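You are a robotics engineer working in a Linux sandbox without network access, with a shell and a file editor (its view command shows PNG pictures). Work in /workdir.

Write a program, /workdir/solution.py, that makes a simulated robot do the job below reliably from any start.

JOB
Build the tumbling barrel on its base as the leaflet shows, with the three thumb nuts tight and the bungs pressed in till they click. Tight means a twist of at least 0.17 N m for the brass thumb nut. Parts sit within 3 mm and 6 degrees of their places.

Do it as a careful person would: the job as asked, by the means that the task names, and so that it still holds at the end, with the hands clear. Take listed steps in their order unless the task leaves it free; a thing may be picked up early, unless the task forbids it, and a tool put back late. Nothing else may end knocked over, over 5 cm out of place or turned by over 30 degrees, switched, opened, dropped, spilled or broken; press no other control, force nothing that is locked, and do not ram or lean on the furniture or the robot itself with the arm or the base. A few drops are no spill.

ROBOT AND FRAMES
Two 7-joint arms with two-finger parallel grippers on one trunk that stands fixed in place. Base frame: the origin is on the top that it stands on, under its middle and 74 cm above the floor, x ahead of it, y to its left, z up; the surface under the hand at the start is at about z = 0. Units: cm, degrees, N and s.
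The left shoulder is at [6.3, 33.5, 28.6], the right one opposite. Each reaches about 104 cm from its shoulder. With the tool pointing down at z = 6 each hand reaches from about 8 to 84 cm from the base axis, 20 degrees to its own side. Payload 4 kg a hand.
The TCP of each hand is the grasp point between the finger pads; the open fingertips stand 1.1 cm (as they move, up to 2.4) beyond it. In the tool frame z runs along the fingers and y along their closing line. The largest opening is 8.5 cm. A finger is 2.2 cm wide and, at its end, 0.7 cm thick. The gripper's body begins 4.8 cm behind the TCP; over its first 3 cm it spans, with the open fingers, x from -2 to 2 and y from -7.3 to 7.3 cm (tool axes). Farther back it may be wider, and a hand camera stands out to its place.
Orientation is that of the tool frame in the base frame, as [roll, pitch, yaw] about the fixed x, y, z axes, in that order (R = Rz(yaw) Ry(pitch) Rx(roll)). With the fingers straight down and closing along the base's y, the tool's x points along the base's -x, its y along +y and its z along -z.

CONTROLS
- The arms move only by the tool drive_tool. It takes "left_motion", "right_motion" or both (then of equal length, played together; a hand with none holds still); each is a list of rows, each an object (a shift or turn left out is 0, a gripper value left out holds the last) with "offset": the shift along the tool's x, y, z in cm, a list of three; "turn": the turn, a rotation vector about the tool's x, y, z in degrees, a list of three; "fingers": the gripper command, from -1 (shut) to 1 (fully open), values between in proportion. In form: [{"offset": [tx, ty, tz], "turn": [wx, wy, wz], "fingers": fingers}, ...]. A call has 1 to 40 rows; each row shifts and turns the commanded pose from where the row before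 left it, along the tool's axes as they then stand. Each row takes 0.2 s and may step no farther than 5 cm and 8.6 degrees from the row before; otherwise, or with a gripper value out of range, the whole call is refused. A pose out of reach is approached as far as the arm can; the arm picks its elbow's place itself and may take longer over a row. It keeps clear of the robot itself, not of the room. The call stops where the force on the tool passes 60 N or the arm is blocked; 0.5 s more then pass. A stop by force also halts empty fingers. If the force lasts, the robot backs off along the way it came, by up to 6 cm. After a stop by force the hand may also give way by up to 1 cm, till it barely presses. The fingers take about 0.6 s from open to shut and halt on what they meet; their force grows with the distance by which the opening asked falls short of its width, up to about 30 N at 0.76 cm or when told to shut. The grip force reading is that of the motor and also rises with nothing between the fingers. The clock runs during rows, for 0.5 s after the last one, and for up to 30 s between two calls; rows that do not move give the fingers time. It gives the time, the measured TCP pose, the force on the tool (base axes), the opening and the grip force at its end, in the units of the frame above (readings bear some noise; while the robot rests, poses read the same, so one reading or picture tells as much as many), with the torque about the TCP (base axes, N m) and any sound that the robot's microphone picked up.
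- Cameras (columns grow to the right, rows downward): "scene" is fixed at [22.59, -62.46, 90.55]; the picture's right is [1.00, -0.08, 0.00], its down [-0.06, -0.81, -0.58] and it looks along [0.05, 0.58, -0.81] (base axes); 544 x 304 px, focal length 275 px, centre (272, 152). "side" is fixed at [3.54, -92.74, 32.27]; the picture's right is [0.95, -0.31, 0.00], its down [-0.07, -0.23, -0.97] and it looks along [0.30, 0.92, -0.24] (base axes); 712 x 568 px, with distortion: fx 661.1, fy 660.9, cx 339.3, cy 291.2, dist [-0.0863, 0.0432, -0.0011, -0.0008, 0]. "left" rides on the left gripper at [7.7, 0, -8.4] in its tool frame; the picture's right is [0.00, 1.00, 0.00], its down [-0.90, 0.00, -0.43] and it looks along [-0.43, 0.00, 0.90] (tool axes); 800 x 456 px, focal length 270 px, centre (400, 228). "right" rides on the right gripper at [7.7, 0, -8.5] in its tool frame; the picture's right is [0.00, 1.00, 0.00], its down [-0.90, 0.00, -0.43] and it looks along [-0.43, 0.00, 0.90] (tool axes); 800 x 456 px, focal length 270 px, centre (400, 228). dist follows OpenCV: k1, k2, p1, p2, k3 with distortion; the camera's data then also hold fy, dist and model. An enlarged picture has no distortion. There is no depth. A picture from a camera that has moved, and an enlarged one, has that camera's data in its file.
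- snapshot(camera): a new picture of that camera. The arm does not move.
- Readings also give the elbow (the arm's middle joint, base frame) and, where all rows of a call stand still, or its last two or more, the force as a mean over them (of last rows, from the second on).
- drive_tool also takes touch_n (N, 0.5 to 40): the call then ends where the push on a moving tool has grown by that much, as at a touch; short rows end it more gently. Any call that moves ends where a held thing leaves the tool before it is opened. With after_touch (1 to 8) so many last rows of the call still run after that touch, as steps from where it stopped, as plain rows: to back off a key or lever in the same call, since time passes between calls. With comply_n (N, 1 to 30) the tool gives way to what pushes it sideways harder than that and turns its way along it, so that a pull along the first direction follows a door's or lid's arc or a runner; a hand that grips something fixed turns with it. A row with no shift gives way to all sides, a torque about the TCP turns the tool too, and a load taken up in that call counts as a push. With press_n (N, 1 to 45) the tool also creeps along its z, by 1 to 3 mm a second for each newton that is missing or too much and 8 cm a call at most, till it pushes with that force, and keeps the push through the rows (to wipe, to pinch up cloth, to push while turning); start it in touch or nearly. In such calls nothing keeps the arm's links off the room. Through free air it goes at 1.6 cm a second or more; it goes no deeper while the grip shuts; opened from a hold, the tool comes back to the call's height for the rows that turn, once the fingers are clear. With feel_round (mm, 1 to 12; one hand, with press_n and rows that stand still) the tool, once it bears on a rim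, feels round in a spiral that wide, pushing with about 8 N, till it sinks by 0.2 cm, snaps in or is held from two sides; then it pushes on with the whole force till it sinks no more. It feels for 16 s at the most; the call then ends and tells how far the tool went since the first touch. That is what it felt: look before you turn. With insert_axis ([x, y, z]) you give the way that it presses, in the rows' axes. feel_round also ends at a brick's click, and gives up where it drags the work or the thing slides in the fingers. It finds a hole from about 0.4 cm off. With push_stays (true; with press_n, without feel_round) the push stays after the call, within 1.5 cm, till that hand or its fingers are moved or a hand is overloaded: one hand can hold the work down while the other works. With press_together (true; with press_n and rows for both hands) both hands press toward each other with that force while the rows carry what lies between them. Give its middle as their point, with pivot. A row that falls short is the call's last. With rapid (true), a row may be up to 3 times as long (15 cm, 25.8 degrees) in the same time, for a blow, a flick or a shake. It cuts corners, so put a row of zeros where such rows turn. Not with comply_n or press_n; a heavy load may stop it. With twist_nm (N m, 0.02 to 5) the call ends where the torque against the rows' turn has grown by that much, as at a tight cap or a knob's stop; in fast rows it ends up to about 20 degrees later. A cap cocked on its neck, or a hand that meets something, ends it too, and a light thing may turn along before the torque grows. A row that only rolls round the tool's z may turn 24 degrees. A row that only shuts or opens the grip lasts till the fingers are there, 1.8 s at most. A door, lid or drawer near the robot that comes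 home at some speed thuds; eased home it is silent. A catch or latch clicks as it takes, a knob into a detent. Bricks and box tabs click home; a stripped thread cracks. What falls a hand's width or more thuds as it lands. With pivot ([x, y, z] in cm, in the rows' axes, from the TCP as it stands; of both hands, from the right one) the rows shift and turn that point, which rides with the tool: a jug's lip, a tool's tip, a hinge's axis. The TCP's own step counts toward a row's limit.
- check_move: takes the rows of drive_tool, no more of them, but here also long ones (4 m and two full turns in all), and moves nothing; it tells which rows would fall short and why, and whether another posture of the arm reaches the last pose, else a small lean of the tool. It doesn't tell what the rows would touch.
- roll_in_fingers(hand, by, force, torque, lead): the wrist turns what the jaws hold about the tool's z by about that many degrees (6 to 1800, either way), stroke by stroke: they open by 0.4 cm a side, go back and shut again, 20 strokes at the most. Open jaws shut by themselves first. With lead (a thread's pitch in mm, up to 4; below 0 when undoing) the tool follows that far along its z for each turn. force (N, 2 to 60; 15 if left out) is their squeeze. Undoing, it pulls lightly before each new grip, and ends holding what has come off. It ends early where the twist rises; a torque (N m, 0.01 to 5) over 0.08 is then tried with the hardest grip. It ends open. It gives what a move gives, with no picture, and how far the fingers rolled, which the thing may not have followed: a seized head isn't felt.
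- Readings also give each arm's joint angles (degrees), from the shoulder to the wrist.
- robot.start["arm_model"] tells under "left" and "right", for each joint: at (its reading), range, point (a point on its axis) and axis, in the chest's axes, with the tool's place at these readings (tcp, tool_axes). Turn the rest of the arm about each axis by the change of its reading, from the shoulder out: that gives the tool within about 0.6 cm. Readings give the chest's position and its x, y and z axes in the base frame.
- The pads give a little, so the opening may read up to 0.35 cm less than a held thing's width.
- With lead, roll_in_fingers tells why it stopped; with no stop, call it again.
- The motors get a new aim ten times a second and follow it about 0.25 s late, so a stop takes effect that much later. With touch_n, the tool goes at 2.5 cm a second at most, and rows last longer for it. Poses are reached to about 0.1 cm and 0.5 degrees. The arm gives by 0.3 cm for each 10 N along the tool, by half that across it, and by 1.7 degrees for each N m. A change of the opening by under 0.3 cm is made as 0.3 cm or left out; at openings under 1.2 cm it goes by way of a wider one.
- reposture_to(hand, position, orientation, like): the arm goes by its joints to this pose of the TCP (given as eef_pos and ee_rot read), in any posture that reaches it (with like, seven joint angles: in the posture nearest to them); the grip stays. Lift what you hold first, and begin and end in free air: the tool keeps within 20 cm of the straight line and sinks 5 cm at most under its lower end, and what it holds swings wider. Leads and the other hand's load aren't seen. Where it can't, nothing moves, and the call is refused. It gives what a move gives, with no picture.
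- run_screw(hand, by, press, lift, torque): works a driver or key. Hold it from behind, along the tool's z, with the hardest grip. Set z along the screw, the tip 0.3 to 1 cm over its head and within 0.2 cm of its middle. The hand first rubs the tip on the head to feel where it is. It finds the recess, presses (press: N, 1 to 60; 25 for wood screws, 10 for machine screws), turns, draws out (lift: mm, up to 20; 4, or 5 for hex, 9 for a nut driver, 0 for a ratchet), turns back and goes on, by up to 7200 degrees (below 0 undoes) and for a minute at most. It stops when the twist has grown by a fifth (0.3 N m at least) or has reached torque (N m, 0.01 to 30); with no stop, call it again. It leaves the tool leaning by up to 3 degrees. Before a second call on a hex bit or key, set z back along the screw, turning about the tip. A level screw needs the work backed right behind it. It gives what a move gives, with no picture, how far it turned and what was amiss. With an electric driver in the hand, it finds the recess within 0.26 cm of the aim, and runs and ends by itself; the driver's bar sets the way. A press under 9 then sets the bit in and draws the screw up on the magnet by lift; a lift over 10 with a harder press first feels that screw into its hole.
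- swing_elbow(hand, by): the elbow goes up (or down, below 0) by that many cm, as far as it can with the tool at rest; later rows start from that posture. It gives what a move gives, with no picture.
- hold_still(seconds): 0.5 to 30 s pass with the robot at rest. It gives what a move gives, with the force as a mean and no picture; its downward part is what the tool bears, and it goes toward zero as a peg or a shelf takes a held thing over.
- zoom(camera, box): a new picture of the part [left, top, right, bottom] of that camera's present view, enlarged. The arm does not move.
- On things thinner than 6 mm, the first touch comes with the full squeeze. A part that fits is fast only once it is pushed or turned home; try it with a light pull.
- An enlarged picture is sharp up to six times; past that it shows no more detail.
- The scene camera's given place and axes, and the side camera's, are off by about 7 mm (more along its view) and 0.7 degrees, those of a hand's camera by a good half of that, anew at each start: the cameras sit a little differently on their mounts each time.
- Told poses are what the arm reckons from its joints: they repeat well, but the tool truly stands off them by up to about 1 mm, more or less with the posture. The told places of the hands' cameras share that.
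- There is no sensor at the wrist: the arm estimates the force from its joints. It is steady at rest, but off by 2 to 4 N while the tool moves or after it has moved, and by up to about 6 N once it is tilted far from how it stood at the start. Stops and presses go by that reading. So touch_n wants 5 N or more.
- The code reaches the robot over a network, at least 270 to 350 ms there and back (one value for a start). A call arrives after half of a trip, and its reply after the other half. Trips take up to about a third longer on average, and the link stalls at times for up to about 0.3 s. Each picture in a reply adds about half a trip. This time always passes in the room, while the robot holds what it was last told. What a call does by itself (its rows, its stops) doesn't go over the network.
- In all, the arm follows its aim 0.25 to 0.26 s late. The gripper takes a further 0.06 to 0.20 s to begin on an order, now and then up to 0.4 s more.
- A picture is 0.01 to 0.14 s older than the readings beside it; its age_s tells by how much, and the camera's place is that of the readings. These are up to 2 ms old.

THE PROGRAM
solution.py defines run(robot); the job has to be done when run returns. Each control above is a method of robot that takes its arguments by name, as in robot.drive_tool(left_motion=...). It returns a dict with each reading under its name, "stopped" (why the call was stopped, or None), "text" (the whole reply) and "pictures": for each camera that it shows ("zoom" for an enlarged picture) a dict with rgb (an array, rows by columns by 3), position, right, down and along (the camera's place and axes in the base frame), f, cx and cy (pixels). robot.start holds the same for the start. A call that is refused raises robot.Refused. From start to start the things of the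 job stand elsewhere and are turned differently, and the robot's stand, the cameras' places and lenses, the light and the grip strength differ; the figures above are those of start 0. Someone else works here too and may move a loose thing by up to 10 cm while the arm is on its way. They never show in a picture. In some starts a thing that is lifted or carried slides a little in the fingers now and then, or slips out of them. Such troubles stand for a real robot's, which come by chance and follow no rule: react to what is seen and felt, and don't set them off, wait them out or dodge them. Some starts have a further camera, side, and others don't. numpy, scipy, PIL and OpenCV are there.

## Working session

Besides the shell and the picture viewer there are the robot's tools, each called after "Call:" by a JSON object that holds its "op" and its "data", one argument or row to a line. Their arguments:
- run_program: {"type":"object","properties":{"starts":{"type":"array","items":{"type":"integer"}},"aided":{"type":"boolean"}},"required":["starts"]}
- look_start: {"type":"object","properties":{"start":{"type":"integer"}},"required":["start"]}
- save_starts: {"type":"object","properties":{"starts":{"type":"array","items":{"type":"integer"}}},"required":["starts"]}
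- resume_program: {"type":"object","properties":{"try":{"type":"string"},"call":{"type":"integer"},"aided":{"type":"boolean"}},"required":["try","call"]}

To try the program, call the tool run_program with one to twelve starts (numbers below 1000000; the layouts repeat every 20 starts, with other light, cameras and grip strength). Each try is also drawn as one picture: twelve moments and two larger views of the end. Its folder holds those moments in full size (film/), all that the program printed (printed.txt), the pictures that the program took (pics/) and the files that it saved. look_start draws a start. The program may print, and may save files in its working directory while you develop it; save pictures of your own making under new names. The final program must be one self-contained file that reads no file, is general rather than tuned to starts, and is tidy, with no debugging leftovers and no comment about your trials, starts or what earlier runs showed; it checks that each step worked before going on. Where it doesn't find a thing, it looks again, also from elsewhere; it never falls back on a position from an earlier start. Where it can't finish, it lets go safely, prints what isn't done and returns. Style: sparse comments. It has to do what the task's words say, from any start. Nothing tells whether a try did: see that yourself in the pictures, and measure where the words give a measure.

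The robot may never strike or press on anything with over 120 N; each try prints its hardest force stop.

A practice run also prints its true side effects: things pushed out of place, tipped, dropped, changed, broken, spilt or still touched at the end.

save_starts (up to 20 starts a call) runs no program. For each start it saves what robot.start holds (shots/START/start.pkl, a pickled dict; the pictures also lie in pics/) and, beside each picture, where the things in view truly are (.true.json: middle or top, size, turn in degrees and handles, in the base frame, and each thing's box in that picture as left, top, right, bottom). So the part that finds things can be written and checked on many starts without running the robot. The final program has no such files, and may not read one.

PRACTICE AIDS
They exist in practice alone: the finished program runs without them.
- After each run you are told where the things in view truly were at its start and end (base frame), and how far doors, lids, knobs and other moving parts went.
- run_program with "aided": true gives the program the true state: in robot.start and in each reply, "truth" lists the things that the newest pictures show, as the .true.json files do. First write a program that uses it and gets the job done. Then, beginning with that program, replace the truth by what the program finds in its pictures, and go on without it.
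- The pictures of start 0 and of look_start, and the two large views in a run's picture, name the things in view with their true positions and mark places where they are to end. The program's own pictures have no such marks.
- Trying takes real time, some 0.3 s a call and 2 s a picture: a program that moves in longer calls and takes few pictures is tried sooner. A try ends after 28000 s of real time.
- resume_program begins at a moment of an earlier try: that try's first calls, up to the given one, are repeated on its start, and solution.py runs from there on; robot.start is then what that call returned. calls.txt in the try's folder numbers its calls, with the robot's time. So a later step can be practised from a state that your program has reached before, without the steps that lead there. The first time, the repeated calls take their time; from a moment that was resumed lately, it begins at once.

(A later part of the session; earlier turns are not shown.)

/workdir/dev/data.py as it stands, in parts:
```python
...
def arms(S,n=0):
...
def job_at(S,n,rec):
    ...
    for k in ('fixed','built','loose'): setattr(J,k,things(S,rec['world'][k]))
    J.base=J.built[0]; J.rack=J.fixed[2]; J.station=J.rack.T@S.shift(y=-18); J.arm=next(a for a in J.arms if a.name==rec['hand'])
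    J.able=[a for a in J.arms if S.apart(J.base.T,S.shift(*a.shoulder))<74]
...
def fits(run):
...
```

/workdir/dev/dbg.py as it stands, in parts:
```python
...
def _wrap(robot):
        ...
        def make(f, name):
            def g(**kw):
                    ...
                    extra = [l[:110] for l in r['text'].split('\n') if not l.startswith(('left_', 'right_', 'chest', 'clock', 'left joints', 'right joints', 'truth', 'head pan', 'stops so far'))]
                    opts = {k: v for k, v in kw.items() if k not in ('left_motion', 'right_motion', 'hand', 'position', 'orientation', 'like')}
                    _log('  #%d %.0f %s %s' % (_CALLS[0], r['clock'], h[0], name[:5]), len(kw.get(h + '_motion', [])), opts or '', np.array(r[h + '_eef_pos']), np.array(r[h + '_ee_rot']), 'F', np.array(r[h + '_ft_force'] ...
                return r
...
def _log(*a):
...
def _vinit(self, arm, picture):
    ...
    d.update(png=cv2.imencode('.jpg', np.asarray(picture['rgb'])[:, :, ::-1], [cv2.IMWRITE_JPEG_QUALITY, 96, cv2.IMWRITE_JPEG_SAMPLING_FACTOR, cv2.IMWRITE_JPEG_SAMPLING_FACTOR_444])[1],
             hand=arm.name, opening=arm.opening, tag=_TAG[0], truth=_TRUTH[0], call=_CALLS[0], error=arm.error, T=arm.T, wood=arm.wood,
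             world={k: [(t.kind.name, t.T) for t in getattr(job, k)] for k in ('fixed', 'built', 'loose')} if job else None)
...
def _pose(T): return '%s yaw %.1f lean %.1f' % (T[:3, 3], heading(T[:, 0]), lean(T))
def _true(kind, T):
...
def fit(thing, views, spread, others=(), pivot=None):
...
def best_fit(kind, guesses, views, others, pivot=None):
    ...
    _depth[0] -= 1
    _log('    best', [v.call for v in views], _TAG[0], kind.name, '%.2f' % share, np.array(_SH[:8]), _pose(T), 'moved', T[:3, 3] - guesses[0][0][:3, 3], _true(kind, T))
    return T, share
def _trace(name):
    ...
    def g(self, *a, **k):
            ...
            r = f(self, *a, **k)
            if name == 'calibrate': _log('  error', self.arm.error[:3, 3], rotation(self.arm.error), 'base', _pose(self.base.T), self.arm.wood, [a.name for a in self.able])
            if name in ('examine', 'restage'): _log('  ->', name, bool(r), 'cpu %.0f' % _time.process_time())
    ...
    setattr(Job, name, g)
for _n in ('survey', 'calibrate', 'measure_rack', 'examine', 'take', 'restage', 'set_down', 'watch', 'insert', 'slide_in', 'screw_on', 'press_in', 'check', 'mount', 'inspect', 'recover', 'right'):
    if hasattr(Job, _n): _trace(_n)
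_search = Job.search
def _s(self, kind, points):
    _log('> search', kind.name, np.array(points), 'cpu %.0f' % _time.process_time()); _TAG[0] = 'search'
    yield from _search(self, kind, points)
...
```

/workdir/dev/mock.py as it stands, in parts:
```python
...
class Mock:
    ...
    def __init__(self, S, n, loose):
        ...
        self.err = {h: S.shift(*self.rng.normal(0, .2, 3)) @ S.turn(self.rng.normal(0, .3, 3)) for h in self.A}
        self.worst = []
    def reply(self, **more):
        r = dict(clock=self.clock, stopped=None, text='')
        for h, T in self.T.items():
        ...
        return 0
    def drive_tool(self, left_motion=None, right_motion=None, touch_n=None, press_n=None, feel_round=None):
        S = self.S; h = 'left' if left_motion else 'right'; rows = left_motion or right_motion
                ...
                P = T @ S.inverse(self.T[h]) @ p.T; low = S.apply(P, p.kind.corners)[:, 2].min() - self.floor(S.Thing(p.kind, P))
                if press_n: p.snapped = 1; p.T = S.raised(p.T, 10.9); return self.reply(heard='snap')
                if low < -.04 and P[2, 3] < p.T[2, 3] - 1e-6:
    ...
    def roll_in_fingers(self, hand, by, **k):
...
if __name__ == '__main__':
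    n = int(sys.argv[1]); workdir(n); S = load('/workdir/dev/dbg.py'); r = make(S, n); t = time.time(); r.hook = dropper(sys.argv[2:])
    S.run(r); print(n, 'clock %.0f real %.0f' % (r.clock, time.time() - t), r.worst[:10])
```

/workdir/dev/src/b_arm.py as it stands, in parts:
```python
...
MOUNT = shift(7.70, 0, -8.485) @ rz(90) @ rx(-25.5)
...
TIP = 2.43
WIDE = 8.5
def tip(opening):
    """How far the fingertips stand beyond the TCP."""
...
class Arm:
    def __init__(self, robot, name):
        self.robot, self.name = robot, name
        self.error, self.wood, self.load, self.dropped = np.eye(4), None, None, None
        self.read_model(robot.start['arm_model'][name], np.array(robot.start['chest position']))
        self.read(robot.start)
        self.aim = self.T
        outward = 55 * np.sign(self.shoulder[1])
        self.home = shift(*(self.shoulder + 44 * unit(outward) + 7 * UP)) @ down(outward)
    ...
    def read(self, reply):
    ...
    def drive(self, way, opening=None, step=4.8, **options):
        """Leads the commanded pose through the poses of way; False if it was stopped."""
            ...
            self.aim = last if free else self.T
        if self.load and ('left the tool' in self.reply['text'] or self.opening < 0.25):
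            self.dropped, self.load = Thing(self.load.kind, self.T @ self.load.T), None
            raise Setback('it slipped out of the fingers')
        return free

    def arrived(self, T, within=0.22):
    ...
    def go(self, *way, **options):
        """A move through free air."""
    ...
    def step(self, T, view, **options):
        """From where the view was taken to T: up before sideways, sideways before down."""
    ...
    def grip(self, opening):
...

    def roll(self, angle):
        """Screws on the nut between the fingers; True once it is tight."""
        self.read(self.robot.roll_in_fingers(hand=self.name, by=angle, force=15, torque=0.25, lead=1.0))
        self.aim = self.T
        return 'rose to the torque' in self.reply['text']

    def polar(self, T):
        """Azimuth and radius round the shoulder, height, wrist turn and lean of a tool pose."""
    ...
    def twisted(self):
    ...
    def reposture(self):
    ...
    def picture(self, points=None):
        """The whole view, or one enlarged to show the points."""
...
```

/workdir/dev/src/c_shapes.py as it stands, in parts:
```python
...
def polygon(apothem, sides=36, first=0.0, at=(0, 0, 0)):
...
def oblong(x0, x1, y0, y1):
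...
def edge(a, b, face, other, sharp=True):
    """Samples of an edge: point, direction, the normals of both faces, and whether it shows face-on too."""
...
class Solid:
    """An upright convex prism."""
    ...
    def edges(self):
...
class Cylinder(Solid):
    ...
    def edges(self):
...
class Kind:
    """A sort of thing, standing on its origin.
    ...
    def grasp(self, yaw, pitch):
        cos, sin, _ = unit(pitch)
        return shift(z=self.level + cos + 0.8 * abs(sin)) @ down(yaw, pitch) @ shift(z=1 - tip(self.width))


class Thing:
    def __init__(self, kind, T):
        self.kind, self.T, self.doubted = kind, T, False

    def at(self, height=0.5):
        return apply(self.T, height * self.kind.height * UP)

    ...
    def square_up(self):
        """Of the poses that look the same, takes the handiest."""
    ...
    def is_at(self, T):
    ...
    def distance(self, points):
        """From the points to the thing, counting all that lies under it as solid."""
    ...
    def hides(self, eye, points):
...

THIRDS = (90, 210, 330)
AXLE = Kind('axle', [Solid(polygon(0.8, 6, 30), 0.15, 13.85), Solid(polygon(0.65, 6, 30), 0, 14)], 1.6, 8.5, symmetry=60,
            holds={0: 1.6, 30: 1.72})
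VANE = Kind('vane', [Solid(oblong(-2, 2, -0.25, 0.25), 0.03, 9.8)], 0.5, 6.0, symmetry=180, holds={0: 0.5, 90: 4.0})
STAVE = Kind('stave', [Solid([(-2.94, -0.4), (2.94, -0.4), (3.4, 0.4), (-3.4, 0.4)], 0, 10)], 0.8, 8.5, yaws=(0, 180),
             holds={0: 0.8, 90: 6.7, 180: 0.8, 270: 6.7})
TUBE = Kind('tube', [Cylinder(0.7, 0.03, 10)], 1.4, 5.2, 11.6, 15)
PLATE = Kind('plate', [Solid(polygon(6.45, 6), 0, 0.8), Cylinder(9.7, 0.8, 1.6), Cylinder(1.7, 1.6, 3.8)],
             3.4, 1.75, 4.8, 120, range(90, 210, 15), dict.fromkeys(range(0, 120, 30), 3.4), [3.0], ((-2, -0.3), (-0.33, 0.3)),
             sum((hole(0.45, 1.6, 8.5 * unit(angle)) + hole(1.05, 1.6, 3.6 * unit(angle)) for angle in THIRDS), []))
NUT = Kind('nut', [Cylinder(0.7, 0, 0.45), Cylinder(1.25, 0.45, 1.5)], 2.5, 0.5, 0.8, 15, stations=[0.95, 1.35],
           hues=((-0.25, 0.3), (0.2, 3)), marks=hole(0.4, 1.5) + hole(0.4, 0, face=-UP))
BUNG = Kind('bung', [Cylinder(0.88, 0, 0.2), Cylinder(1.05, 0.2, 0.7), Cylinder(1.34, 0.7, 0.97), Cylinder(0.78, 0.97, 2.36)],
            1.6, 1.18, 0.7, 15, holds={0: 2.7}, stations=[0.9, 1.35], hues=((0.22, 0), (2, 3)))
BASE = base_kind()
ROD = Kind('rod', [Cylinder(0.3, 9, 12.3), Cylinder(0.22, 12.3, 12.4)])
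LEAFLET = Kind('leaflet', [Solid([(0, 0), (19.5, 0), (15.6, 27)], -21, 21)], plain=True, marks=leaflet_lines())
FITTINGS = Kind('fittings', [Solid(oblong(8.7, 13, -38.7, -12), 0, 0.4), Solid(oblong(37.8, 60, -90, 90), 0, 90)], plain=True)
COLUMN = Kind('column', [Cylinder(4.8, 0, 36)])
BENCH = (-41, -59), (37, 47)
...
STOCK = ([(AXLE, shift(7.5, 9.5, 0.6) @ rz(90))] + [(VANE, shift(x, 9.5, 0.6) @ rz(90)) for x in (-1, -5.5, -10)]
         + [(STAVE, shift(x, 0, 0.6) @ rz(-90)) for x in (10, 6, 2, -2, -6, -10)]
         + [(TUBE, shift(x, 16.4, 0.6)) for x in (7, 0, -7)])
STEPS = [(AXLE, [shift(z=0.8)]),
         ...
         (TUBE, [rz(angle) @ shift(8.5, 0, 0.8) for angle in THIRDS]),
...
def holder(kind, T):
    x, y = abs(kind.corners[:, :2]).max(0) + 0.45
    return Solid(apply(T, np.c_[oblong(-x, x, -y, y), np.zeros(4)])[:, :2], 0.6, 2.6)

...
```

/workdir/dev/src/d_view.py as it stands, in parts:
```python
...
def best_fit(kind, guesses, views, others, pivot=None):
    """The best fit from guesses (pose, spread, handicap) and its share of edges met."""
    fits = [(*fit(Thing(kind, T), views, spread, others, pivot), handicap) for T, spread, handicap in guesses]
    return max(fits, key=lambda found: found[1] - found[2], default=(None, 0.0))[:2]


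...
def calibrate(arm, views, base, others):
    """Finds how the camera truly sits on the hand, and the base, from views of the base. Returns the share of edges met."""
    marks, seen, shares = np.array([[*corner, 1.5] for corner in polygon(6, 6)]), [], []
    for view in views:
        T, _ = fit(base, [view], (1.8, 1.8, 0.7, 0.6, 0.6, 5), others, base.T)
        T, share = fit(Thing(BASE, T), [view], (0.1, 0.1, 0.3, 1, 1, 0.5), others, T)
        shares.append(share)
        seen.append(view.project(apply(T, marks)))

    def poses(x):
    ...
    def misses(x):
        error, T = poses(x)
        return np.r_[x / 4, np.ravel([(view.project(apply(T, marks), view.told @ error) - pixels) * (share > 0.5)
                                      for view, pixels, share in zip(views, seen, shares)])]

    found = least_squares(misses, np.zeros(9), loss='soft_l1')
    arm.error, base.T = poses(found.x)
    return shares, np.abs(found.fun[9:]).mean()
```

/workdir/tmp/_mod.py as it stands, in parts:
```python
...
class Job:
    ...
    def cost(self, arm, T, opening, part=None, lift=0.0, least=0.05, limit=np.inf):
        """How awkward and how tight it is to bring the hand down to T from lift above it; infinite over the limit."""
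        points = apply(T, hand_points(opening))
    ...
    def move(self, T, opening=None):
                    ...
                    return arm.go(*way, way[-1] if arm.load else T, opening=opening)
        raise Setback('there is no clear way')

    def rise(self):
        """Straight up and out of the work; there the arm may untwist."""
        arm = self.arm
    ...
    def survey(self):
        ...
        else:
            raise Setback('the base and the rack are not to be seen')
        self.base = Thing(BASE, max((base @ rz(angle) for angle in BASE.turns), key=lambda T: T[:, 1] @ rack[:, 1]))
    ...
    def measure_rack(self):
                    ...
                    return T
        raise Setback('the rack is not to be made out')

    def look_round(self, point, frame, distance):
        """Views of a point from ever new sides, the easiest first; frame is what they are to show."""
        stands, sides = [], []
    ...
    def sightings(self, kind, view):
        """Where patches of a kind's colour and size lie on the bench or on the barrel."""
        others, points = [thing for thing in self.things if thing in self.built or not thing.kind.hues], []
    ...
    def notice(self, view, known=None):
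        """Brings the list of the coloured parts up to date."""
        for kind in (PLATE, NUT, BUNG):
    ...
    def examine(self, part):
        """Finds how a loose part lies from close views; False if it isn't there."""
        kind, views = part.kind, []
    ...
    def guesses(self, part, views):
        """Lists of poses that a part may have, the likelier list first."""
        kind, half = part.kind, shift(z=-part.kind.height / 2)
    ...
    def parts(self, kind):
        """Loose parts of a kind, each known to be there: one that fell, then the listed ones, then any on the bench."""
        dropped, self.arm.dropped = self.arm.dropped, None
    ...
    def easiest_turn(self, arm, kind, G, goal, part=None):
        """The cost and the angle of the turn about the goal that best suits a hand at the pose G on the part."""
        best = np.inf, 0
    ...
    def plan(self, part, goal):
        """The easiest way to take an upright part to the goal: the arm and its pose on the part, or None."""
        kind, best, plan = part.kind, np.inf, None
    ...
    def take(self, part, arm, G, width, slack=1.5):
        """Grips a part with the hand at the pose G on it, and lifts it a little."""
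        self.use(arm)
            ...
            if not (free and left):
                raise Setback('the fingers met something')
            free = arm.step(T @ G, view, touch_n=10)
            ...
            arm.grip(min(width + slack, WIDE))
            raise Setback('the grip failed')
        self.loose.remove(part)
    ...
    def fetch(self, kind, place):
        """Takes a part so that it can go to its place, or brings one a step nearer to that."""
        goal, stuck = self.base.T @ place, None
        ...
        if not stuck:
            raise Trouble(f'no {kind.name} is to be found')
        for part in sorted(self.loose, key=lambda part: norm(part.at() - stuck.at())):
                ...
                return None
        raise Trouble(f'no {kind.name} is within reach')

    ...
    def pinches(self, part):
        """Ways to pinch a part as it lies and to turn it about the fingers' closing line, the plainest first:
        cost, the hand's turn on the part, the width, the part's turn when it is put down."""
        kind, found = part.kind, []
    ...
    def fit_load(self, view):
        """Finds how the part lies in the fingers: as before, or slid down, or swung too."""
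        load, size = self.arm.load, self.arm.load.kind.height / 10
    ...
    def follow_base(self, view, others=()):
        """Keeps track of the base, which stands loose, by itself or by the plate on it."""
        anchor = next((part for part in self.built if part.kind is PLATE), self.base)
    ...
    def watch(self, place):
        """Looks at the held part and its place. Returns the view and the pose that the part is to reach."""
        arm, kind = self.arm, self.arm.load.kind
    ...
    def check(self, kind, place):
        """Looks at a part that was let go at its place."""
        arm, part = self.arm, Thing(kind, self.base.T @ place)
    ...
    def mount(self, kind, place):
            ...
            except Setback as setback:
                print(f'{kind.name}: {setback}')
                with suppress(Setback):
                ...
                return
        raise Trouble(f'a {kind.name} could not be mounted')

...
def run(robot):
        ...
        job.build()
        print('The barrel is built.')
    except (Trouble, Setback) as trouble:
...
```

```bash
cd /workdir && python3 - <<'E'
import re
def sub(path, pairs):
    s=open(path).read()
    for a,b in pairs:
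        assert s.count(a)==1,(path,a,s.count(a))
        s=s.replace(a,b)
    open(path,'w').write(s)

sub('dev/src/b_arm.py',[
("""        self.error, self.wood, self.load, self.dropped = np.eye(4), None, None, None
""","""        self.error, self.wood, self.load, self.holds, self.dropped = np.eye(4), None, None, [], None
"""),
("""        self.aim = self.T
        outward =""","""        self.aim, self.first_view = self.T, View(self, robot.start['pictures'][name])
        outward ="""),
("""        if self.load and ('left the tool' in self.reply['text'] or self.opening < 0.25):
            self.dropped, self.load = Thing(self.load.kind, self.T @ self.load.T), None
            raise Setback('it slipped out of the fingers')
        return free
""","""        self.feel_load()
        return free

    def feel_load(self):
        if self.load and ('left the tool' in self.reply['text'] or self.opening < 0.25):
            self.dropped, self.load = self.held(), None
            raise Setback('it slipped out of the fingers')

    def held(self, view=None):
        \"\"\"The load in the base frame, now or when the view was taken.\"\"\"
        return Thing(self.load.kind, (view.tool if view else self.T) @ self.load.T)
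"""),
("""    def roll(self, angle):
        \"\"\"Screws on the nut between the fingers; True once it is tight.\"\"\"
        self.read(self.robot.roll_in_fingers(hand=self.name, by=angle, force=15, torque=0.25, lead=1.0))
        self.aim = self.T
""","""    def wiggle(self, radius):
        \"\"\"Presses down while the hand goes round in a small circle.\"\"\"
        middle = self.aim
        self.drive([shift(*(radius * unit(angle))) @ middle for angle in range(0, 720, 45)] + [middle],
                   press_n=12, insert_axis=(-middle[2, :3]).tolist())
        self.aim = raised(middle, self.T[2, 3])

    def feel_in(self, force):
        self.drive([self.aim] * 8, press_n=force, feel_round=3)
        self.aim = self.T

    def roll(self, angle):
        \"\"\"Screws on the nut between the fingers; True once it is tight.\"\"\"
        self.read(self.robot.roll_in_fingers(hand=self.name, by=angle, force=15, torque=0.25, lead=1.0))
        self.aim = self.T
        if self.opening < 1:
            self.dropped = Thing(NUT, self.T)
            raise Setback('it fell off the rod')
"""),
])

sub('dev/src/c_shapes.py',[
("""    x, y = abs(kind.corners[:, :2]).max(0) + 0.45
    return Solid(apply(T, np.c_[oblong(-x, x, -y, y), np.zeros(4)])[:, :2], 0.6, 2.6)""",
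"""    x, y = abs(kind.corners[:, :2]).max(0) + 0.48
    return Solid(apply(T, np.c_[oblong(-x, x, -y, y), np.zeros(4)])[:, :2], 0.6, 2.1)"""),
("""THIRDS = (90, 210, 330)
""","""def pad_lines(side):
    \"\"\"The rim of a pad of the open gripper, in the tool frame.\"\"\"
    rim = [(-0.96, 0, -3.5), (-0.96, 0, -0.6), (-0.78, 0, -0.18), (-0.36, 0, 0), (0.64, 0, 0), (1.12, 0, -0.25), (1.12, 0.7, -0.25)]
    rim, face = (np.array(rim) + [0, 4.26, tip(WIDE) - 0.05]) * [1, side, 1], [0, -side, 0]
    return sum((edge(a, b, face, face)[::1 if norm(b - a) > 0.65 else 3] for a, b in zip(rim, rim[1:])), [])


THIRDS = (90, 210, 330)
"""),
("""COLUMN = Kind(""","""PADS = Kind('pads', [Solid(oblong(-1, 1, -5, 5), -9, -8)], plain=True, marks=pad_lines(1) + pad_lines(-1))
COLUMN = Kind("""),
("""        return shift(z=self.level + cos + 0.8 * abs(sin)) @ down(yaw, pitch) @ shift(z=1 - tip(self.width))
""","""        return shift(z=self.level + cos + 0.8 * abs(sin)) @ down(yaw, pitch) @ shift(z=1 - tip(self.width))

    def rests(self, G):
        \"\"\"The cost and the pose of each way in which a hand at the pose G on a part can put it down.\"\"\"
        for roll in (0,) if self is PLATE else (0, 90, 270) if self.hues else (0, 180, 90, 270):
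            rest = ry(roll) @ rz(90 - heading(G[:, 1]))
            if (pitch := 180 - lean(rest @ G)) < 80:
                yield 25 * (roll % 180 > 0) + (pitch / 45) ** 2, raised(rest, -apply(rest, self.corners)[:, 2].min())
"""),
])

sub('dev/src/d_view.py',[
("""    fits = [(*fit(Thing(kind, T), views, spread, others, pivot), handicap) for T, spread, handicap in guesses]
    return max(fits, key=lambda found: found[1] - found[2], default=(None, 0.0))[:2]
""","""    fits = []
    for T, spread, handicap in guesses:
        T, share = fit(Thing(kind, T), views, spread, others, pivot)
        sunk = max(0, -0.25 - apply(T, kind.corners)[:, 2].min())
        fits.append((T, share, share - handicap - 3 * sunk))
    return max(fits, key=lambda found: found[2], default=(None, 0.0))[:2]
"""),
("""    \"\"\"Finds how the camera truly sits on the hand, and the base, from views of the base. Returns the share of edges met.\"\"\"
    marks, seen, shares = np.array([[*corner, 1.5] for corner in polygon(6, 6)]), [], []
    for view in views:
        T, _ = fit(base, [view], (1.8, 1.8, 0.7, 0.6, 0.6, 5), others, base.T)
        T, share = fit(Thing(BASE, T), [view], (0.1, 0.1, 0.3, 1, 1, 0.5), others, T)
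        shares.append(share)
        seen.append(view.project(apply(T, marks)))
""","""    \"\"\"Finds how the camera truly sits on the hand, and the base, from views of the base and of the open fingers.
    Returns whether the views agree.\"\"\"
    marks, seen = np.array([[*corner, 1.5] for corner in polygon(6, 6)]), []
    for view in views:
        T, _ = fit(base, [view], (1.8, 1.8, 0.7, 0.6, 0.6, 5), others, base.T)
        T, share = fit(Thing(BASE, T), [view], (0.1, 0.1, 0.3, 1, 1, 0.5), others, T)
        if share > 0.52:
            seen.append((view, view.project(apply(T, marks))))
    if len(seen) < 4:
        return False
    first, tips = arm.first_view, [(0, y, tip(WIDE)) for y in (-4.26, 4.26)]
    first.fingers = []
    T, share = fit(Thing(PADS, first.tool), [first], (1, 1, 1, 0.1, 0.1, 1), pivot=first.tool)
    pads, weight = first.project(apply(T, tips)), 2 * (share > 0.65)
"""),
("""        return np.r_[x / 4, np.ravel([(view.project(apply(T, marks), view.told @ error) - pixels) * (share > 0.5)
                                      for view, pixels, share in zip(views, seen, shares)])]
""","""        return np.r_[x / 4, weight * (first.project(apply(first.tool, tips), first.told @ error) - pads).ravel(),
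                     np.ravel([view.project(apply(T, marks), view.told @ error) - pixels for view, pixels in seen])]
"""),
("""    return shares, np.abs(found.fun[9:]).mean()""","""    return np.abs(found.fun[9:]).mean() < 1.2"""),
])
E
cat > dev/src/e_job.py <<'E'


# ---------------------------------------------------------------- the job

CARRY = 17.8
PITCHES = (0, 10, -10, 15, -15, 20, -20, 25, -25, 30, -30)
STILL = (0.35, 0.35, 0.03, 0.3, 0.3, 1.5)
SNUG = (0.5, 0.5, 0.4, 3, 3, 6)
NUDGES = [(0, 0), (0, 0), (0.12, 0), (-0.12, 0), (0, 0.12), (0, -0.12), (0.25, 0), (-0.25, 0)]


def circle(point, radius):
    return np.array([point + radius * unit(angle) for angle in range(0, 360, 30)])


class Job:
    def __init__(self, robot):
        self.arms = [Arm(robot, 'right'), Arm(robot, 'left')]
        self.arm, self.able = self.arms[0], []
        self.fixed = [Thing(COLUMN, raised(shift(*point), 0)) for point in (UP, *(arm.shoulder for arm in self.arms))]
        self.built, self.loose, self.failed = [], [], []

    @property
    def things(self):
        return self.fixed + self.built + self.loose

    def missing(self, kind):
        return sum(len(places) for other, places in STEPS if other is kind) - sum(thing.kind is kind for thing in self.things)

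    def filled(self, kind, place):
        return any(part.kind is kind and apart(part.T, self.base.T @ place) < 1 for part in self.built)

    # ------------------------------------------------------------ moving

    def clearance(self, points, skip=None):
        return min(thing.distance(points) for thing in self.things if thing is not skip)

    def cost(self, arm, T, opening, part=None, lift=0.0, least=0.05, limit=np.inf):
        """How awkward and how tight it is to bring the hand down to T from lift above it; infinite over the limit."""
        points = apply(T, hand_points(opening))
        if points[:, 2].min() < 0.03:
            return np.inf
        strain = max(arm.strain(T), arm.strain(shift(z=lift) @ T))
        if strain >= limit or part and part.distance(points) < 0.03:
            return np.inf
        clear = self.clearance(points, part)
        tried = sum(np.linalg.norm((T - other) * [3, 3, 3, 1]) < 1 for other in self.failed)
        return strain + 2 * max(0, 1.2 - clear) + 2 * tried if clear > least else np.inf

    def route(self, T, opening=0.0):
        """The lowest clear way to above T, or None."""
        arm = self.arm
        points, cramped = hand_points(max(arm.opening, opening)), arm.strain(arm.aim) == np.inf
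        load = apply(arm.load.T, arm.load.kind.edges[::3, :3]) if arm.load else points[:0]
        for room, height, bulge in product((1.8, 0.7, 0.1), np.arange(min(arm.aim[2, 3], T[2, 3], 46), 48, 2), (0, -7, 7, -14)):
            way = arm.way(T, height, bulge)
            easy = [arm.strain(P) < np.inf for P in way[1:]]
            if all(easy) or cramped and easy[-1] and easy == sorted(easy):
                path = np.array([np.r_[apply(P, points), apply(P, load) - 1.2 * UP] for P in way])
                path = np.linspace(path[:-1], path[1:], 3).reshape(-1, 3)
                if path[:, 2].min() > room and all(thing.distance(path) > room for thing in self.things):
                    return way
        return None

    def move(self, T, opening=None):
        """Takes the hand to T; with a load, it stays above T at the height of the way."""
        way = self.route(T, opening or 0.0)
        if not way:
            raise Setback('there is no clear way')
        self.arm.go(*way, way[-1] if self.arm.load else T, opening=opening)

    def rise(self):
        """Straight up and out of the work; there the arm may untwist."""
        arm = self.arm
        if arm.aim[2, 3] < 20:
            arm.drive([shift(z=2) @ arm.aim], step=1)
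            arm.drive([raised(arm.aim, 22)])
        if arm.twisted() and not arm.load:
            arm.drive([raised(arm.aim, max(arm.aim[2, 3], 27))])
            arm.reposture()

    def park(self):
        self.move(self.arm.home)
        if self.arm.twisted():
            self.arm.reposture()

    def use(self, arm):
        if arm is not self.arm:
            self.park()
            self.arm = arm

    # ------------------------------------------------------------ finding things

    def survey(self, reach):
        for self.arm in self.arms:
            self.arm.go(raised(self.arm.aim, max(self.arm.aim[2, 3], 32)))
        self.park()
        views = []
        for arm in self.arms:
            self.use(arm)
            for azimuth in np.array([-35, 0, 40]) * np.sign(arm.shoulder[1]):
                self.move(shift(*(arm.shoulder + reach * unit(azimuth) + 13 * UP)) @ down(azimuth / 2, 8), 0.0)
                self.rise()
                views.append(arm.picture())
            (base, met), (rack, also) = sweep(BASE_TOPS, views, range(0, 120, 4)), sweep(RACK_TOPS, views, range(0, 360, 3))
            if met > 0.4 and also > 0.2:
                break
        else:
            raise Setback('the base and the rack are not to be seen')
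        self.base = Thing(BASE, max((base @ rz(angle) for angle in BASE.turns), key=lambda T: T[:, 1] @ rack[:, 1]))
        self.built = [self.base]
        self.furnish(rack)
        self.able = [arm for arm in self.arms if apart(self.base.T, shift(*arm.shoulder)) < 74 and self.calibrate(arm)]
        self.furnish(self.measure_rack())
        guesses = [(shift(y=y) @ self.leaflet.T, (2, 3, 0.05, 0.2, 0.5, 5), 0) for y in (-4, 0, 4)]
        self.leaflet.T, _ = best_fit(LEAFLET, guesses, views, [], placed(self.leaflet.T[:3, 3], self.station))
        for view in views:
            if view.arm in self.able:
                self.notice(view)

    def furnish(self, rack):
        self.rack, self.station = Thing(RACK, rack), rack @ shift(y=-18)
        self.leaflet = Thing(LEAFLET, self.station @ shift(15.5, 1) @ rx(90))
        self.fixed[3:] = [self.rack, self.leaflet, Thing(FITTINGS, self.station)]
        self.loose = [Thing(kind, rack @ T) for kind, T in STOCK]

    def calibrate(self, arm):
        self.use(arm)
        radial, views = self.base.T[:3, 3] - arm.shoulder, []
        azimuth, radius = heading(radial), norm(radial[:2])
        above = shift(*(self.base.T[:3, 3] + 22 * UP + (np.clip(radius, 33, 60) - radius) * unit(azimuth)))
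        rim = np.r_[circle(self.base.at(0), 10.5), circle(self.base.at(0), 12)]
        for wrist, aside in ((90, 6), (0, -9), (0, 9), (-90, -6), (-45, 0), (45, 0)):
            self.move(above @ down(azimuth + wrist) @ shift(y=aside), WIDE)
            views.append(arm.picture(rim))
            if len(views) >= 4 and calibrate(arm, views, self.base, self.things):
                arm.wood = np.median(np.concatenate([view.hues_at(rim[view.shows(rim, self.things)]) for view in views]), 0)
                return True
        return False

    def measure_rack(self):
        views, stocked = [], Thing(STOCKED, self.rack.T)
        for view in islice(self.look_round(apply(self.rack.T, [0, 7, 11]), stocked.corners(), 14), 5):
            views.append(view)
            if len(views) > 1:
                T, share = fit(stocked, views, (2, 2, 0.05, 0.1, 0.1, 4), pivot=stocked.T @ shift(y=7))
                if share > 0.45:
                    return T
        raise Setback('the rack is not to be made out')

    def look_round(self, point, frame, distance):
        """Views of a point from ever new sides, the easiest first; frame is what they are to show."""
        stands, sides = [], []
        for arm, yaw, pitch, more in product(self.able, range(0, 360, 30), (0, -20, 20, -40, 40), (0, 7, 14)):
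            T = shift(*point) @ down(yaw, pitch) @ shift(z=-distance - more)
            stands.append((arm.strain(T) + abs(pitch) / 12 + more / 4 + 5 * (arm is not self.arm), arm, T))
        for cost, arm, T in sorted(stands, key=lambda stand: stand[0]):
            eye = (T @ MOUNT)[:3, 3]
            side = (eye - point) / norm(eye - point)
            if (cost < np.inf and all(side @ other < 0.9 for other in sides) and self.cost(arm, T, WIDE, least=2) < np.inf
                    and not any(thing.hides(eye, np.array([point]))[0] for thing in self.things if thing.distance([point]) > 0)):
                with suppress(Setback):
                    self.use(arm)
                    self.move(T, WIDE)
                    sides.append(side)
                    yield arm.picture(frame)

    def sightings(self, kind, view):
        """Where patches of a kind's colour and size lie on the bench or on the barrel."""
        others, points = [thing for thing in self.things if thing in self.built or not thing.kind.hues], []
        for pixel, area in view.patches(kind):
            point = view.cast(pixel, 11.8 + kind.height / 2)
            if len(self.built) < 14 or norm((point - self.base.at())[:2]) > 9.7:
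                point = view.cast(pixel, 0.2 + kind.height / 2)
            seen, on_bench = apply(inverse(view.camera), point), apply(inverse(self.station), point)[:2]
            area *= seen[2] ** 3 / norm(seen) / view.f ** 2 / (np.pi * kind.radius ** 2)
            if (0.3 < area < 1.8 and np.all((on_bench > BENCH[0]) & (on_bench < BENCH[1]))
                    and view.shows(point[None], [thing for thing in others if thing.kind not in (RACK, BASE)])[0]):
                points.append(point)
        return points

    def notice(self, view, known=None):
        """Brings the list of the coloured parts up to date."""
        for kind in (PLATE, NUT, BUNG):
            points = self.sightings(kind, view)
            for part in [part for part in self.loose if part.kind is kind and part is not known]:
                others = [thing for thing in self.things if thing.kind is not kind]
                if all(norm(point - part.at()) > kind.radius for point in points) and view.shows(part.corners()[::9], others).all():
                    self.loose.remove(part)
            for point in points:
                if all(norm(part.at() - point) > 1.6 * kind.radius for part in self.things if part.kind is kind):
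                    self.loose.append(Thing(kind, shift(*(point - (0.2 + kind.height / 2) * UP))))

    def is_new(self, part):
        return all(thing.distance([part.at()]) > -0.05 for thing in self.things if thing.kind is part.kind)

    def search(self, kind, point):
        """Looks round a point for parts that aren't accounted for, and gives those it finds."""
        known, views = list(self.loose), []
        for view in islice(self.look_round(point, np.r_[circle(point * [1, 1, 0], 17), [point]], 20), 4):
            views.append(view)
            self.notice(view)
            if kind.hues and any(part.kind is kind and part not in known for part in self.loose):
                break
        if not kind.hues and len(views) > 1:
            homes = [self.rack.T @ T for other, T in STOCK if other is kind]
            homes += [self.base.T @ T for other, places in STEPS if other is kind for T in places]
            guesses = [(T, SNUG, 0) for T in pick_out(kind, views, self.things)] + [(T, STILL, 0) for T in homes]
            T, share = best_fit(kind, [guess for guess in guesses if self.is_new(Thing(kind, guess[0]))], views, self.things)
            if share > 0.4:
                self.loose.append(Thing(kind, T))
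        for part in [part for part in self.loose if part.kind is kind and part not in known]:
            if part in self.loose and self.examine(part):
                yield part

    def comb(self, kind, point):
        """Searches ever farther from a point while parts of a kind are missing."""
        cells = [apply(self.station, [x, y, 4]) for x, y in product((-24, 0, 24), (-48, -24, 0, 22, 40))]
        for cell in [point, *sorted(cells, key=lambda cell: norm(cell - point))]:
            if self.missing(kind) > 0:
                yield from self.search(kind, cell)

    def examine(self, part):
        """Finds how a loose part lies from close views; False if it isn't there."""
        kind, views = part.kind, []
        self.loose.remove(part)
        around = np.r_[part.corners(), circle(part.at(), kind.radius + 2)]
        top = np.r_[part.at()[:2], around[:, 2].max() - 1]
        for view in islice(self.look_round(top, around, 8 + max(kind.radius, kind.height / 2)), 4):
            views.append(view)
            for guesses in self.guesses(part, views) if len(views) > 1 else ():
                T, share = best_fit(kind, guesses, views, self.things)
                if share > 0.6 - 0.03 * len(views) and self.is_new(Thing(kind, T)):
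                    part.T, part.doubted = T, False
                    part.square_up()
                    self.loose.append(part)
                    self.notice(self.arm.picture(), part)
                    return True
        return False

    def guesses(self, part, views):
        """Lists of poses that a part may have, the likelier list first."""
        kind, half, same = part.kind, shift(z=-part.kind.height / 2), [(part.T, SNUG, 0.02)]
        if not kind.hues:
            yield same + [(part.T, (1.2, 1.2, 0.5, 6, 6, 15), 0.05)]
            return
        point = crossing(kind, views, part.at())
        if point is None:
            return
        if kind is PLATE:
            yield same + [(shift(*point[:2]) @ rz(yaw), (1.5, 1.5, 0.05, 0.3, 0.3, 12), 0) for yaw in range(0, 120, 20)]
            yield [(shift(*point) @ turn(12 * unit(side)) @ rz(yaw) @ half, (1.5, 1.5, 1.5, 10, 10, 22), 0)
                   for side, yaw in product(range(0, 360, 60), (0, 40, 80))]
            return
        level = [(shift(*point) @ rx(flip) @ half, (0.45, 0.45, 0.5, 0.2, 0.2, 0.1), 0) for flip in (0, 180)]
        yield level + same + [(shift(*point) @ turn(tilt * unit(side)) @ half, (0.4, 0.4, 0.4, 22, 22, 0.1), 0.06)
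                              for tilt, side in [(0, 0), *product((25, 70, 110, 155), range(0, 360, 45))]]

    def parts(self, kind, goal):
        """Loose parts of a kind, each known to be there: one that fell, then the listed ones, then any on the bench."""
        dropped, self.arm.dropped = self.arm.dropped, None
        if dropped:
            yield from self.comb(dropped.kind, np.r_[dropped.at()[:2], 4])

        def urgency(part):
            plan = self.plan(part, goal)
            return not part.doubted, not plan, plan and round(lean(plan[1]))

        for part in sorted((part for part in self.loose if part.kind is kind), key=urgency):
            if part in self.loose:
                if not (part.doubted or kind.hues) or self.examine(part):
                    yield part
                else:
                    yield from self.comb(kind, part.at())
        yield from self.comb(kind, self.base.at())

    # ------------------------------------------------------------ taking parts

    def easiest_turn(self, arm, kind, G, goal, part=None):
        """The cost and the angle of the turn about the goal that best suits a hand at the pose G on the part."""
        best, mouth = (np.inf, 0), apply(goal, [kind.entry * UP])
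        for angle in kind.turns:
            T = goal @ rz(angle) @ G
            extra = (kind is NUT) * abs(arm.polar(T)[3] - 80) / 20
            extra += 1.5 * any(other.hides((T @ MOUNT)[:3, 3], mouth)[0] for other in self.built if other.kind is AXLE)
            best = min(best, (extra + self.cost(arm, T, kind.width + 0.6, part, CARRY - goal[2, 3], limit=best[0] - extra), angle))
        return best

    def plan(self, part, goal):
        """The easiest way to take an upright part to the goal: the arm and its pose on the part, or None."""
        kind, best, plan = part.kind, np.inf if lean(part.T) < 5 else 0, None
        for pitch, arm, yaw in product((0,) if kind in (NUT, BUNG) else PITCHES, self.able, kind.yaws):
            cost, G = abs(pitch) / 5 + 3.5 * (arm is not self.arm), kind.grasp(yaw, pitch)
            if cost < best:
                pick, angle = min((self.cost(arm, part.T @ rz(a) @ G, kind.width + 1.5, part, CARRY), a) for a in kind.turns)
                if cost + pick < best and (total := cost + pick + self.easiest_turn(arm, kind, G, goal, part)[0]) < best:
                    best, plan = total, (arm, rz(angle) @ G)
        return plan

    def take(self, part, arm, G, width, slack=1.5, lift=2.5):
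        """Grips a part with the hand at the pose G on it, and lifts it a little."""
        self.use(arm)
        self.failed.append(part.T @ G)
        part.doubted, tips = True, (part.T @ G @ shift(z=TIP))[2, 3]
        self.move(shift(z=part.corners()[:, 2].max() + 2.5 - tips) @ part.T @ G, min(width + slack, WIDE))
        free = True
        for left in range(3, -1, -1):
            view = arm.picture(part.corners())
            T, share = fit(part, [view], STILL, self.things, shift(*part.T[:3, 3]))
            if share < 0.33:
                raise Setback('it has moved')
            part.T = T
            miss = inverse(view.tool) @ T @ G
            if norm(miss[:3, 3]) < (0.12 if free and left else 0.3):
                break
            if not (free and left):
                raise Setback('the fingers met something')
            free = arm.step(T @ G, view, touch_n=10)
        arm.grip(0.0)
        if abs(arm.opening - width) > 0.3:
            arm.grip(min(width + slack, WIDE))
            raise Setback('the grip failed')
        self.loose.remove(part)
        arm.holds = [shift(x=miss[0, 3], z=miss[2, 3]) @ inverse(G)]
        arm.load = Thing(part.kind, arm.holds[0])
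        arm.go(shift(z=lift) @ arm.aim, step=0.8)
        self.failed.pop()

    def fetch(self, kind, place):
        """Takes a part so that it can go to its place, or brings one a step nearer to that."""
        goal, stuck = self.base.T @ place, None
        for part in self.parts(kind, goal):
            if part.is_at(goal) and kind not in (NUT, BUNG):
                self.loose.remove(part)
                return self.built.append(part)
            if plan := self.plan(part, goal):
                if kind in (NUT, BUNG) and apart(part.T, goal) < 0.4:
                    self.take(part, *plan, kind.width, lift=0)
                    return self.fasten(place) and self.check(kind, place)
                return self.take(part, *plan, kind.width)
            if self.restage(part, goal):
                return None
            stuck = stuck or part
        if not stuck:
            raise Trouble(f'no {kind.name} is to be found')
        for part in sorted(self.loose, key=lambda part: norm(part.at() - stuck.at())):
            if part is not stuck and norm(part.at() - stuck.at()) < 15 and self.restage(part):
                return None
        raise Trouble(f'no {kind.name} is within reach')

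    def spots(self, part, goal=None):
        """Free places on the bench, the handiest first; from each the part could go to the goal."""
        kind, found, spots = part.kind, [], []
        for x, y in product(range(-28, 30, 4), range(-50, 40, 4)):
            T = self.station @ shift(x, y)
            area = np.concatenate([circle(T[:3, 3], r) for r in np.linspace(0, kind.radius + 2 + kind.height / 3, 4)])
            strain = min(arm.strain(T @ kind.grasp(heading(T[:3, 3] - arm.shoulder), 0)) + 3 * (arm is not self.arm) for arm in self.able)
            if strain < np.inf and T[0, 3] > 14 and self.clearance(area, part) > 2:
                found.append((strain + apart(T, part.T) / 15, T))
        for _, T in sorted(found, key=lambda spot: spot[0]):
            if len(spots) < 7 and all(apart(T, other) > 7 for other in spots) and (goal is None or self.plan(Thing(kind, T), goal)):
                spots.append(T)
        return spots

    def landings(self, arm, part, G, width, rest, spots, limit=np.inf):
        """The cost and the pose of each way, the easiest first, to put a part down in the attitude rest."""
        goals = [(rank / 5 + arm.strain(spot @ rz(yaw) @ rest @ G), spot @ rz(yaw) @ rest)
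                 for (rank, spot), yaw in product(enumerate(spots), range(0, 360, 30))]
        for cost, goal in sorted(goals, key=lambda goal: goal[0]):
            if (cost < limit and self.cost(arm, goal @ G, min(width + 0.8, WIDE), Thing(part.kind, goal), 10) < cost + 3
                    and self.clearance(apply(goal, part.kind.corners), part) > 1):
                yield cost, goal

    def pinches(self, part):
        """Ways to pinch a part as it lies and to turn it about the fingers' closing line, the plainest first:
        cost, the hand's turn on the part, the width, the part's attitude when it is put down."""
        found = []
        for (yaw, width), spin, angle in product(part.kind.holds.items(), part.kind.turns, range(0, 360, 15)):
            R = rz(spin + yaw) @ ry(angle)
            pitch, slant = 180 - lean(part.T @ R), abs((part.T @ R)[2, 1])
            if pitch < 62 and slant < 0.5:
                found += [((pitch / 25) ** 2 + 10 * slant + cost, R, width, rest) for cost, rest in part.kind.rests(R)]
        return sorted(found, key=lambda pinch: pinch[0])

    def restage(self, part, goal=None):
        """Puts a part where it can be taken anew: upright if that can be done in one go, else on its side."""
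        kind, spots, best, plan = part.kind, self.spots(part, goal), np.inf, None
        for (cost, R, width, rest), arm, station in product(self.pinches(part), self.able, kind.stations):
            cost += 3 * (arm is not self.arm)
            if cost >= best:
                continue
            F = part.T @ shift(z=station) @ R
            for depth in (1.2, 0.8, 0.55, 0.33, 0.18, 0.0)[:6 if kind is VANE or kind is STAVE and part.T[2, 1] > 0 else 4]:
                T = shift(z=abs(F[2, 2]) + 0.8 * abs(F[2, 0]) - depth) @ F @ shift(z=1 - tip(width))
                pick = cost + 1.2 - depth + self.cost(arm, T, min(width + 1.1, WIDE), part, 12, limit=best - cost)
                if pick < best:
                    G = inverse(part.T) @ T
                    for rest_cost, _ in islice(self.landings(arm, part, G, width, rest, spots, best - pick), 1):
                        best, plan = pick + rest_cost, (arm, G, width)
                    break
        if plan:
            self.take(part, *plan, 1.1)
            self.put_down(spots)
        return plan

    def put_down(self, spots):
        arm, G = self.arm, inverse(self.arm.holds[0])
        for _, rest in sorted(arm.load.kind.rests(G), key=lambda rest: rest[0]):
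            for _, goal in islice(self.landings(arm, arm.load, G, arm.opening, rest, spots), 12):
                if self.route(shift(z=2) @ goal @ G):
                    self.move(shift(z=2) @ goal @ G)
                    for height in (0.8, -0.5):
                        view = arm.picture(arm.held().corners())
                        self.fit_load(view)
                        free = arm.step(shift(z=height) @ goal @ inverse(arm.load.T), view, touch_n=6)
                    if free:
                        arm.drive([shift(z=-3) @ arm.aim], step=0.3, touch_n=6)
                    self.loose.append(self.let_go())
                    return self.rise()
        raise Setback('there is no room to put it down')

    def let_go(self):
        arm = self.arm
        part, arm.load = arm.held(), None
        arm.grip(min(arm.opening + 0.7, WIDE))
        part.doubted = True
        return part

    # ------------------------------------------------------------ mounting parts

    def fit_load(self, view):
        """Finds how the part lies in the fingers: as before, or slid down, or swung too."""
        arm, size = self.arm, self.arm.load.kind.height / 10
        pivot = placed(apply(view.tool, UP), rz(heading(view.tool[:3, 1]) - 90))
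        guesses = [(view.tool @ T, (0.1 * size, 0.06, 0.1 * size, 0.3, 0.7, 0.3), 0) for T in arm.holds]
        corners, last = arm.held(view).corners(), view.tool @ arm.holds[-1]
        if arm.load.kind.hues or view.shows(corners[corners[:, 2] < corners[:, 2].min() + 1], self.things).any():
            guesses += [(shift(z=-1.2 * size ** 0.5) @ last, (0.1 * size, 0.06, 1.3 * size ** 0.5, 0.3, 0.7, 0.3), 0.05),
                        (shift(z=-0.4) @ last, (0.25 * size, 0.06, 1.3 * size ** 0.5, 0.3, 6 / size ** 0.5, 0.3), 0.1)]
        T, share = best_fit(arm.load.kind, guesses, [view], self.things, pivot)
        if share > 0.4:
            arm.load.T = inverse(view.tool) @ T
            if all(np.linalg.norm((arm.load.T - other) * [5, 5, 5, 1]) > 0.3 for other in arm.holds):
                arm.holds[1:] = [arm.load.T]

    def follow_base(self, view, others=(), reach=0):
        """Keeps track of the base, which stands loose, by itself or by the plate on it."""
        anchor = next((part for part in self.built if part.kind is PLATE), self.base)
        guesses = [(anchor.T, (0.25, 0.25, 0.02, 0.05, 0.05, 0.5), 0)]
        guesses += [(shift(x, y) @ anchor.T, (1.5, 1.5, 0.02, 0.05, 0.05, 8 + reach), 0.12)
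                    for x, y in product(range(-reach, reach + 1, 3), repeat=2)]
        T, share = best_fit(anchor.kind, guesses, [view], [*(thing for thing in self.things if thing is not anchor), *others])
        if share > 0.45:
            change = raised(shift(*T[:3, 3]) @ rz(heading(T[:, 0])), anchor.T[2, 3]) @ inverse(anchor.T)
            for part in self.built:
                part.T = change @ part.T
        return share > 0.45

    def watch(self, place):
        """Looks at the held part and its place. Returns the view and the pose that the part is to reach."""
        arm, kind = self.arm, self.arm.load.kind
        view = arm.picture(np.r_[arm.held().corners(), circle((self.base.T @ place)[:3, 3], 5)])
        self.fit_load(view)
        if kind is not PLATE and not self.follow_base(view, [arm.held(view)]):
            arm.go(raised(arm.aim, 30), step=2)
            self.follow_base(arm.picture(), [arm.held()], 12)
            raise Setback('the base was not where it had been')
        goal = self.base.T @ place
        if kind in (TUBE, NUT):
            rod = Thing(ROD, raised(goal, 0))
            T, share = fit(rod, [view], (0.25, 0.25, 0.01, 0.01, 0.01, 0.1), [arm.held(view), *self.built[1:]])
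            if share > 0.5:
                self.offset = T[:2, 3] - rod.T[:2, 3]
        return view, shift(*self.offset) @ goal

    def insert(self, place):
        arm, kind = self.arm, self.arm.load.kind
        cost, angle = self.easiest_turn(arm, kind, inverse(arm.holds[0]), self.base.T @ place)
        if cost == np.inf:
            return self.put_down(self.spots(arm.held(), self.base.T @ place))
        place, self.offset = place @ rz(angle), np.zeros(2)
        goal = self.base.T @ place
        self.failed.append(goal @ inverse(arm.holds[0]))
        aside = shift(*(0.8 * (kind in (VANE, STAVE)) * unit(heading(goal[:3, 3] - self.base.T[:3, 3]))))
        self.move(aside @ shift(z=kind.entry + 3) @ goal @ inverse(arm.load.T))
        view, goal = self.watch(place)
        if arm.held(view).T[2, 3] > goal[2, 3] + kind.entry + 6:
            arm.step(aside @ shift(z=kind.entry + 3) @ goal @ inverse(arm.load.T), view, touch_n=10)
            view, goal = self.watch(place)
        for nudge in NUDGES:
            for _ in range(3):
                free = arm.step(shift(z=kind.entry + 0.6) @ goal @ inverse(arm.load.T), view, touch_n=10)
                view, goal = self.watch(place)
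                if free and abs(arm.held(view).T[2, 3] - goal[2, 3] - kind.entry - 0.6) < 0.4:
                    break
            T = shift(*(arm.T[:3, :2] @ nudge)[:2], -0.6) @ goal @ inverse(arm.load.T)
            if arm.step(T, view, touch_n=6 if kind in (NUT, BUNG) else 10):
                arm.drive([shift(z=-3) @ arm.aim], step=0.3, touch_n=8)
            if self.fasten(place) if kind in (NUT, BUNG) else self.settle(place):
                return self.check(kind, place)
            view, goal = self.watch(place)
        raise Setback('it does not go in')

    def settle(self, place):
        """Lets go of a part that bears on its seat; one that sticks on the way there is worked home first."""
        arm, kind = self.arm, self.arm.load.kind
        for radius in (0.1, 0.2, 0.2, None):
            view, goal = self.watch(place)
            short = arm.held(view).T[2, 3] - goal[2, 3]
            if short < (0.55 if kind is not PLATE else 0.25 if radius != 0.1 else -1):
                return self.let_go()
            if short > kind.entry - 0.3 or not radius:
                return None
            arm.wiggle(radius)

    def fasten(self, place):
        """Presses in the bung or screws on the nut that bears on its place."""
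        arm, goal = self.arm, self.base.T @ place
        if arm.load.kind is BUNG:
            arm.feel_in(25)
            return ('snap' in arm.reply.get('heard', '') or arm.held().T[2, 3] < goal[2, 3] + 0.15) and self.let_go()
        arm.feel_in(8)
        start, arm.load = shift(*arm.held().T[:3, 3]) @ down(heading(arm.aim[:, 0])), None
        for angle in (300, 900, 900, 900, 900):
            if arm.roll(angle):
                return True
            arm.go(*arm.way(raised(start, min(arm.T[2, 3], goal[2, 3] + NUT.grasp(0, 0)[2, 3] + 0.45)), 0))
        arm.dropped = Thing(NUT, goal)
        raise Setback('it does not get tight')

    def check(self, kind, place):
        """Looks at a part that was let go at its place."""
        arm, part = self.arm, Thing(kind, self.base.T @ place)
        arm.drive([shift(z=2) @ arm.aim], step=1)
        arm.drive([shift(z=kind.height - kind.level) @ arm.aim], step=3)
        view = arm.picture(np.r_[part.corners(), circle(part.at(0), 5)])
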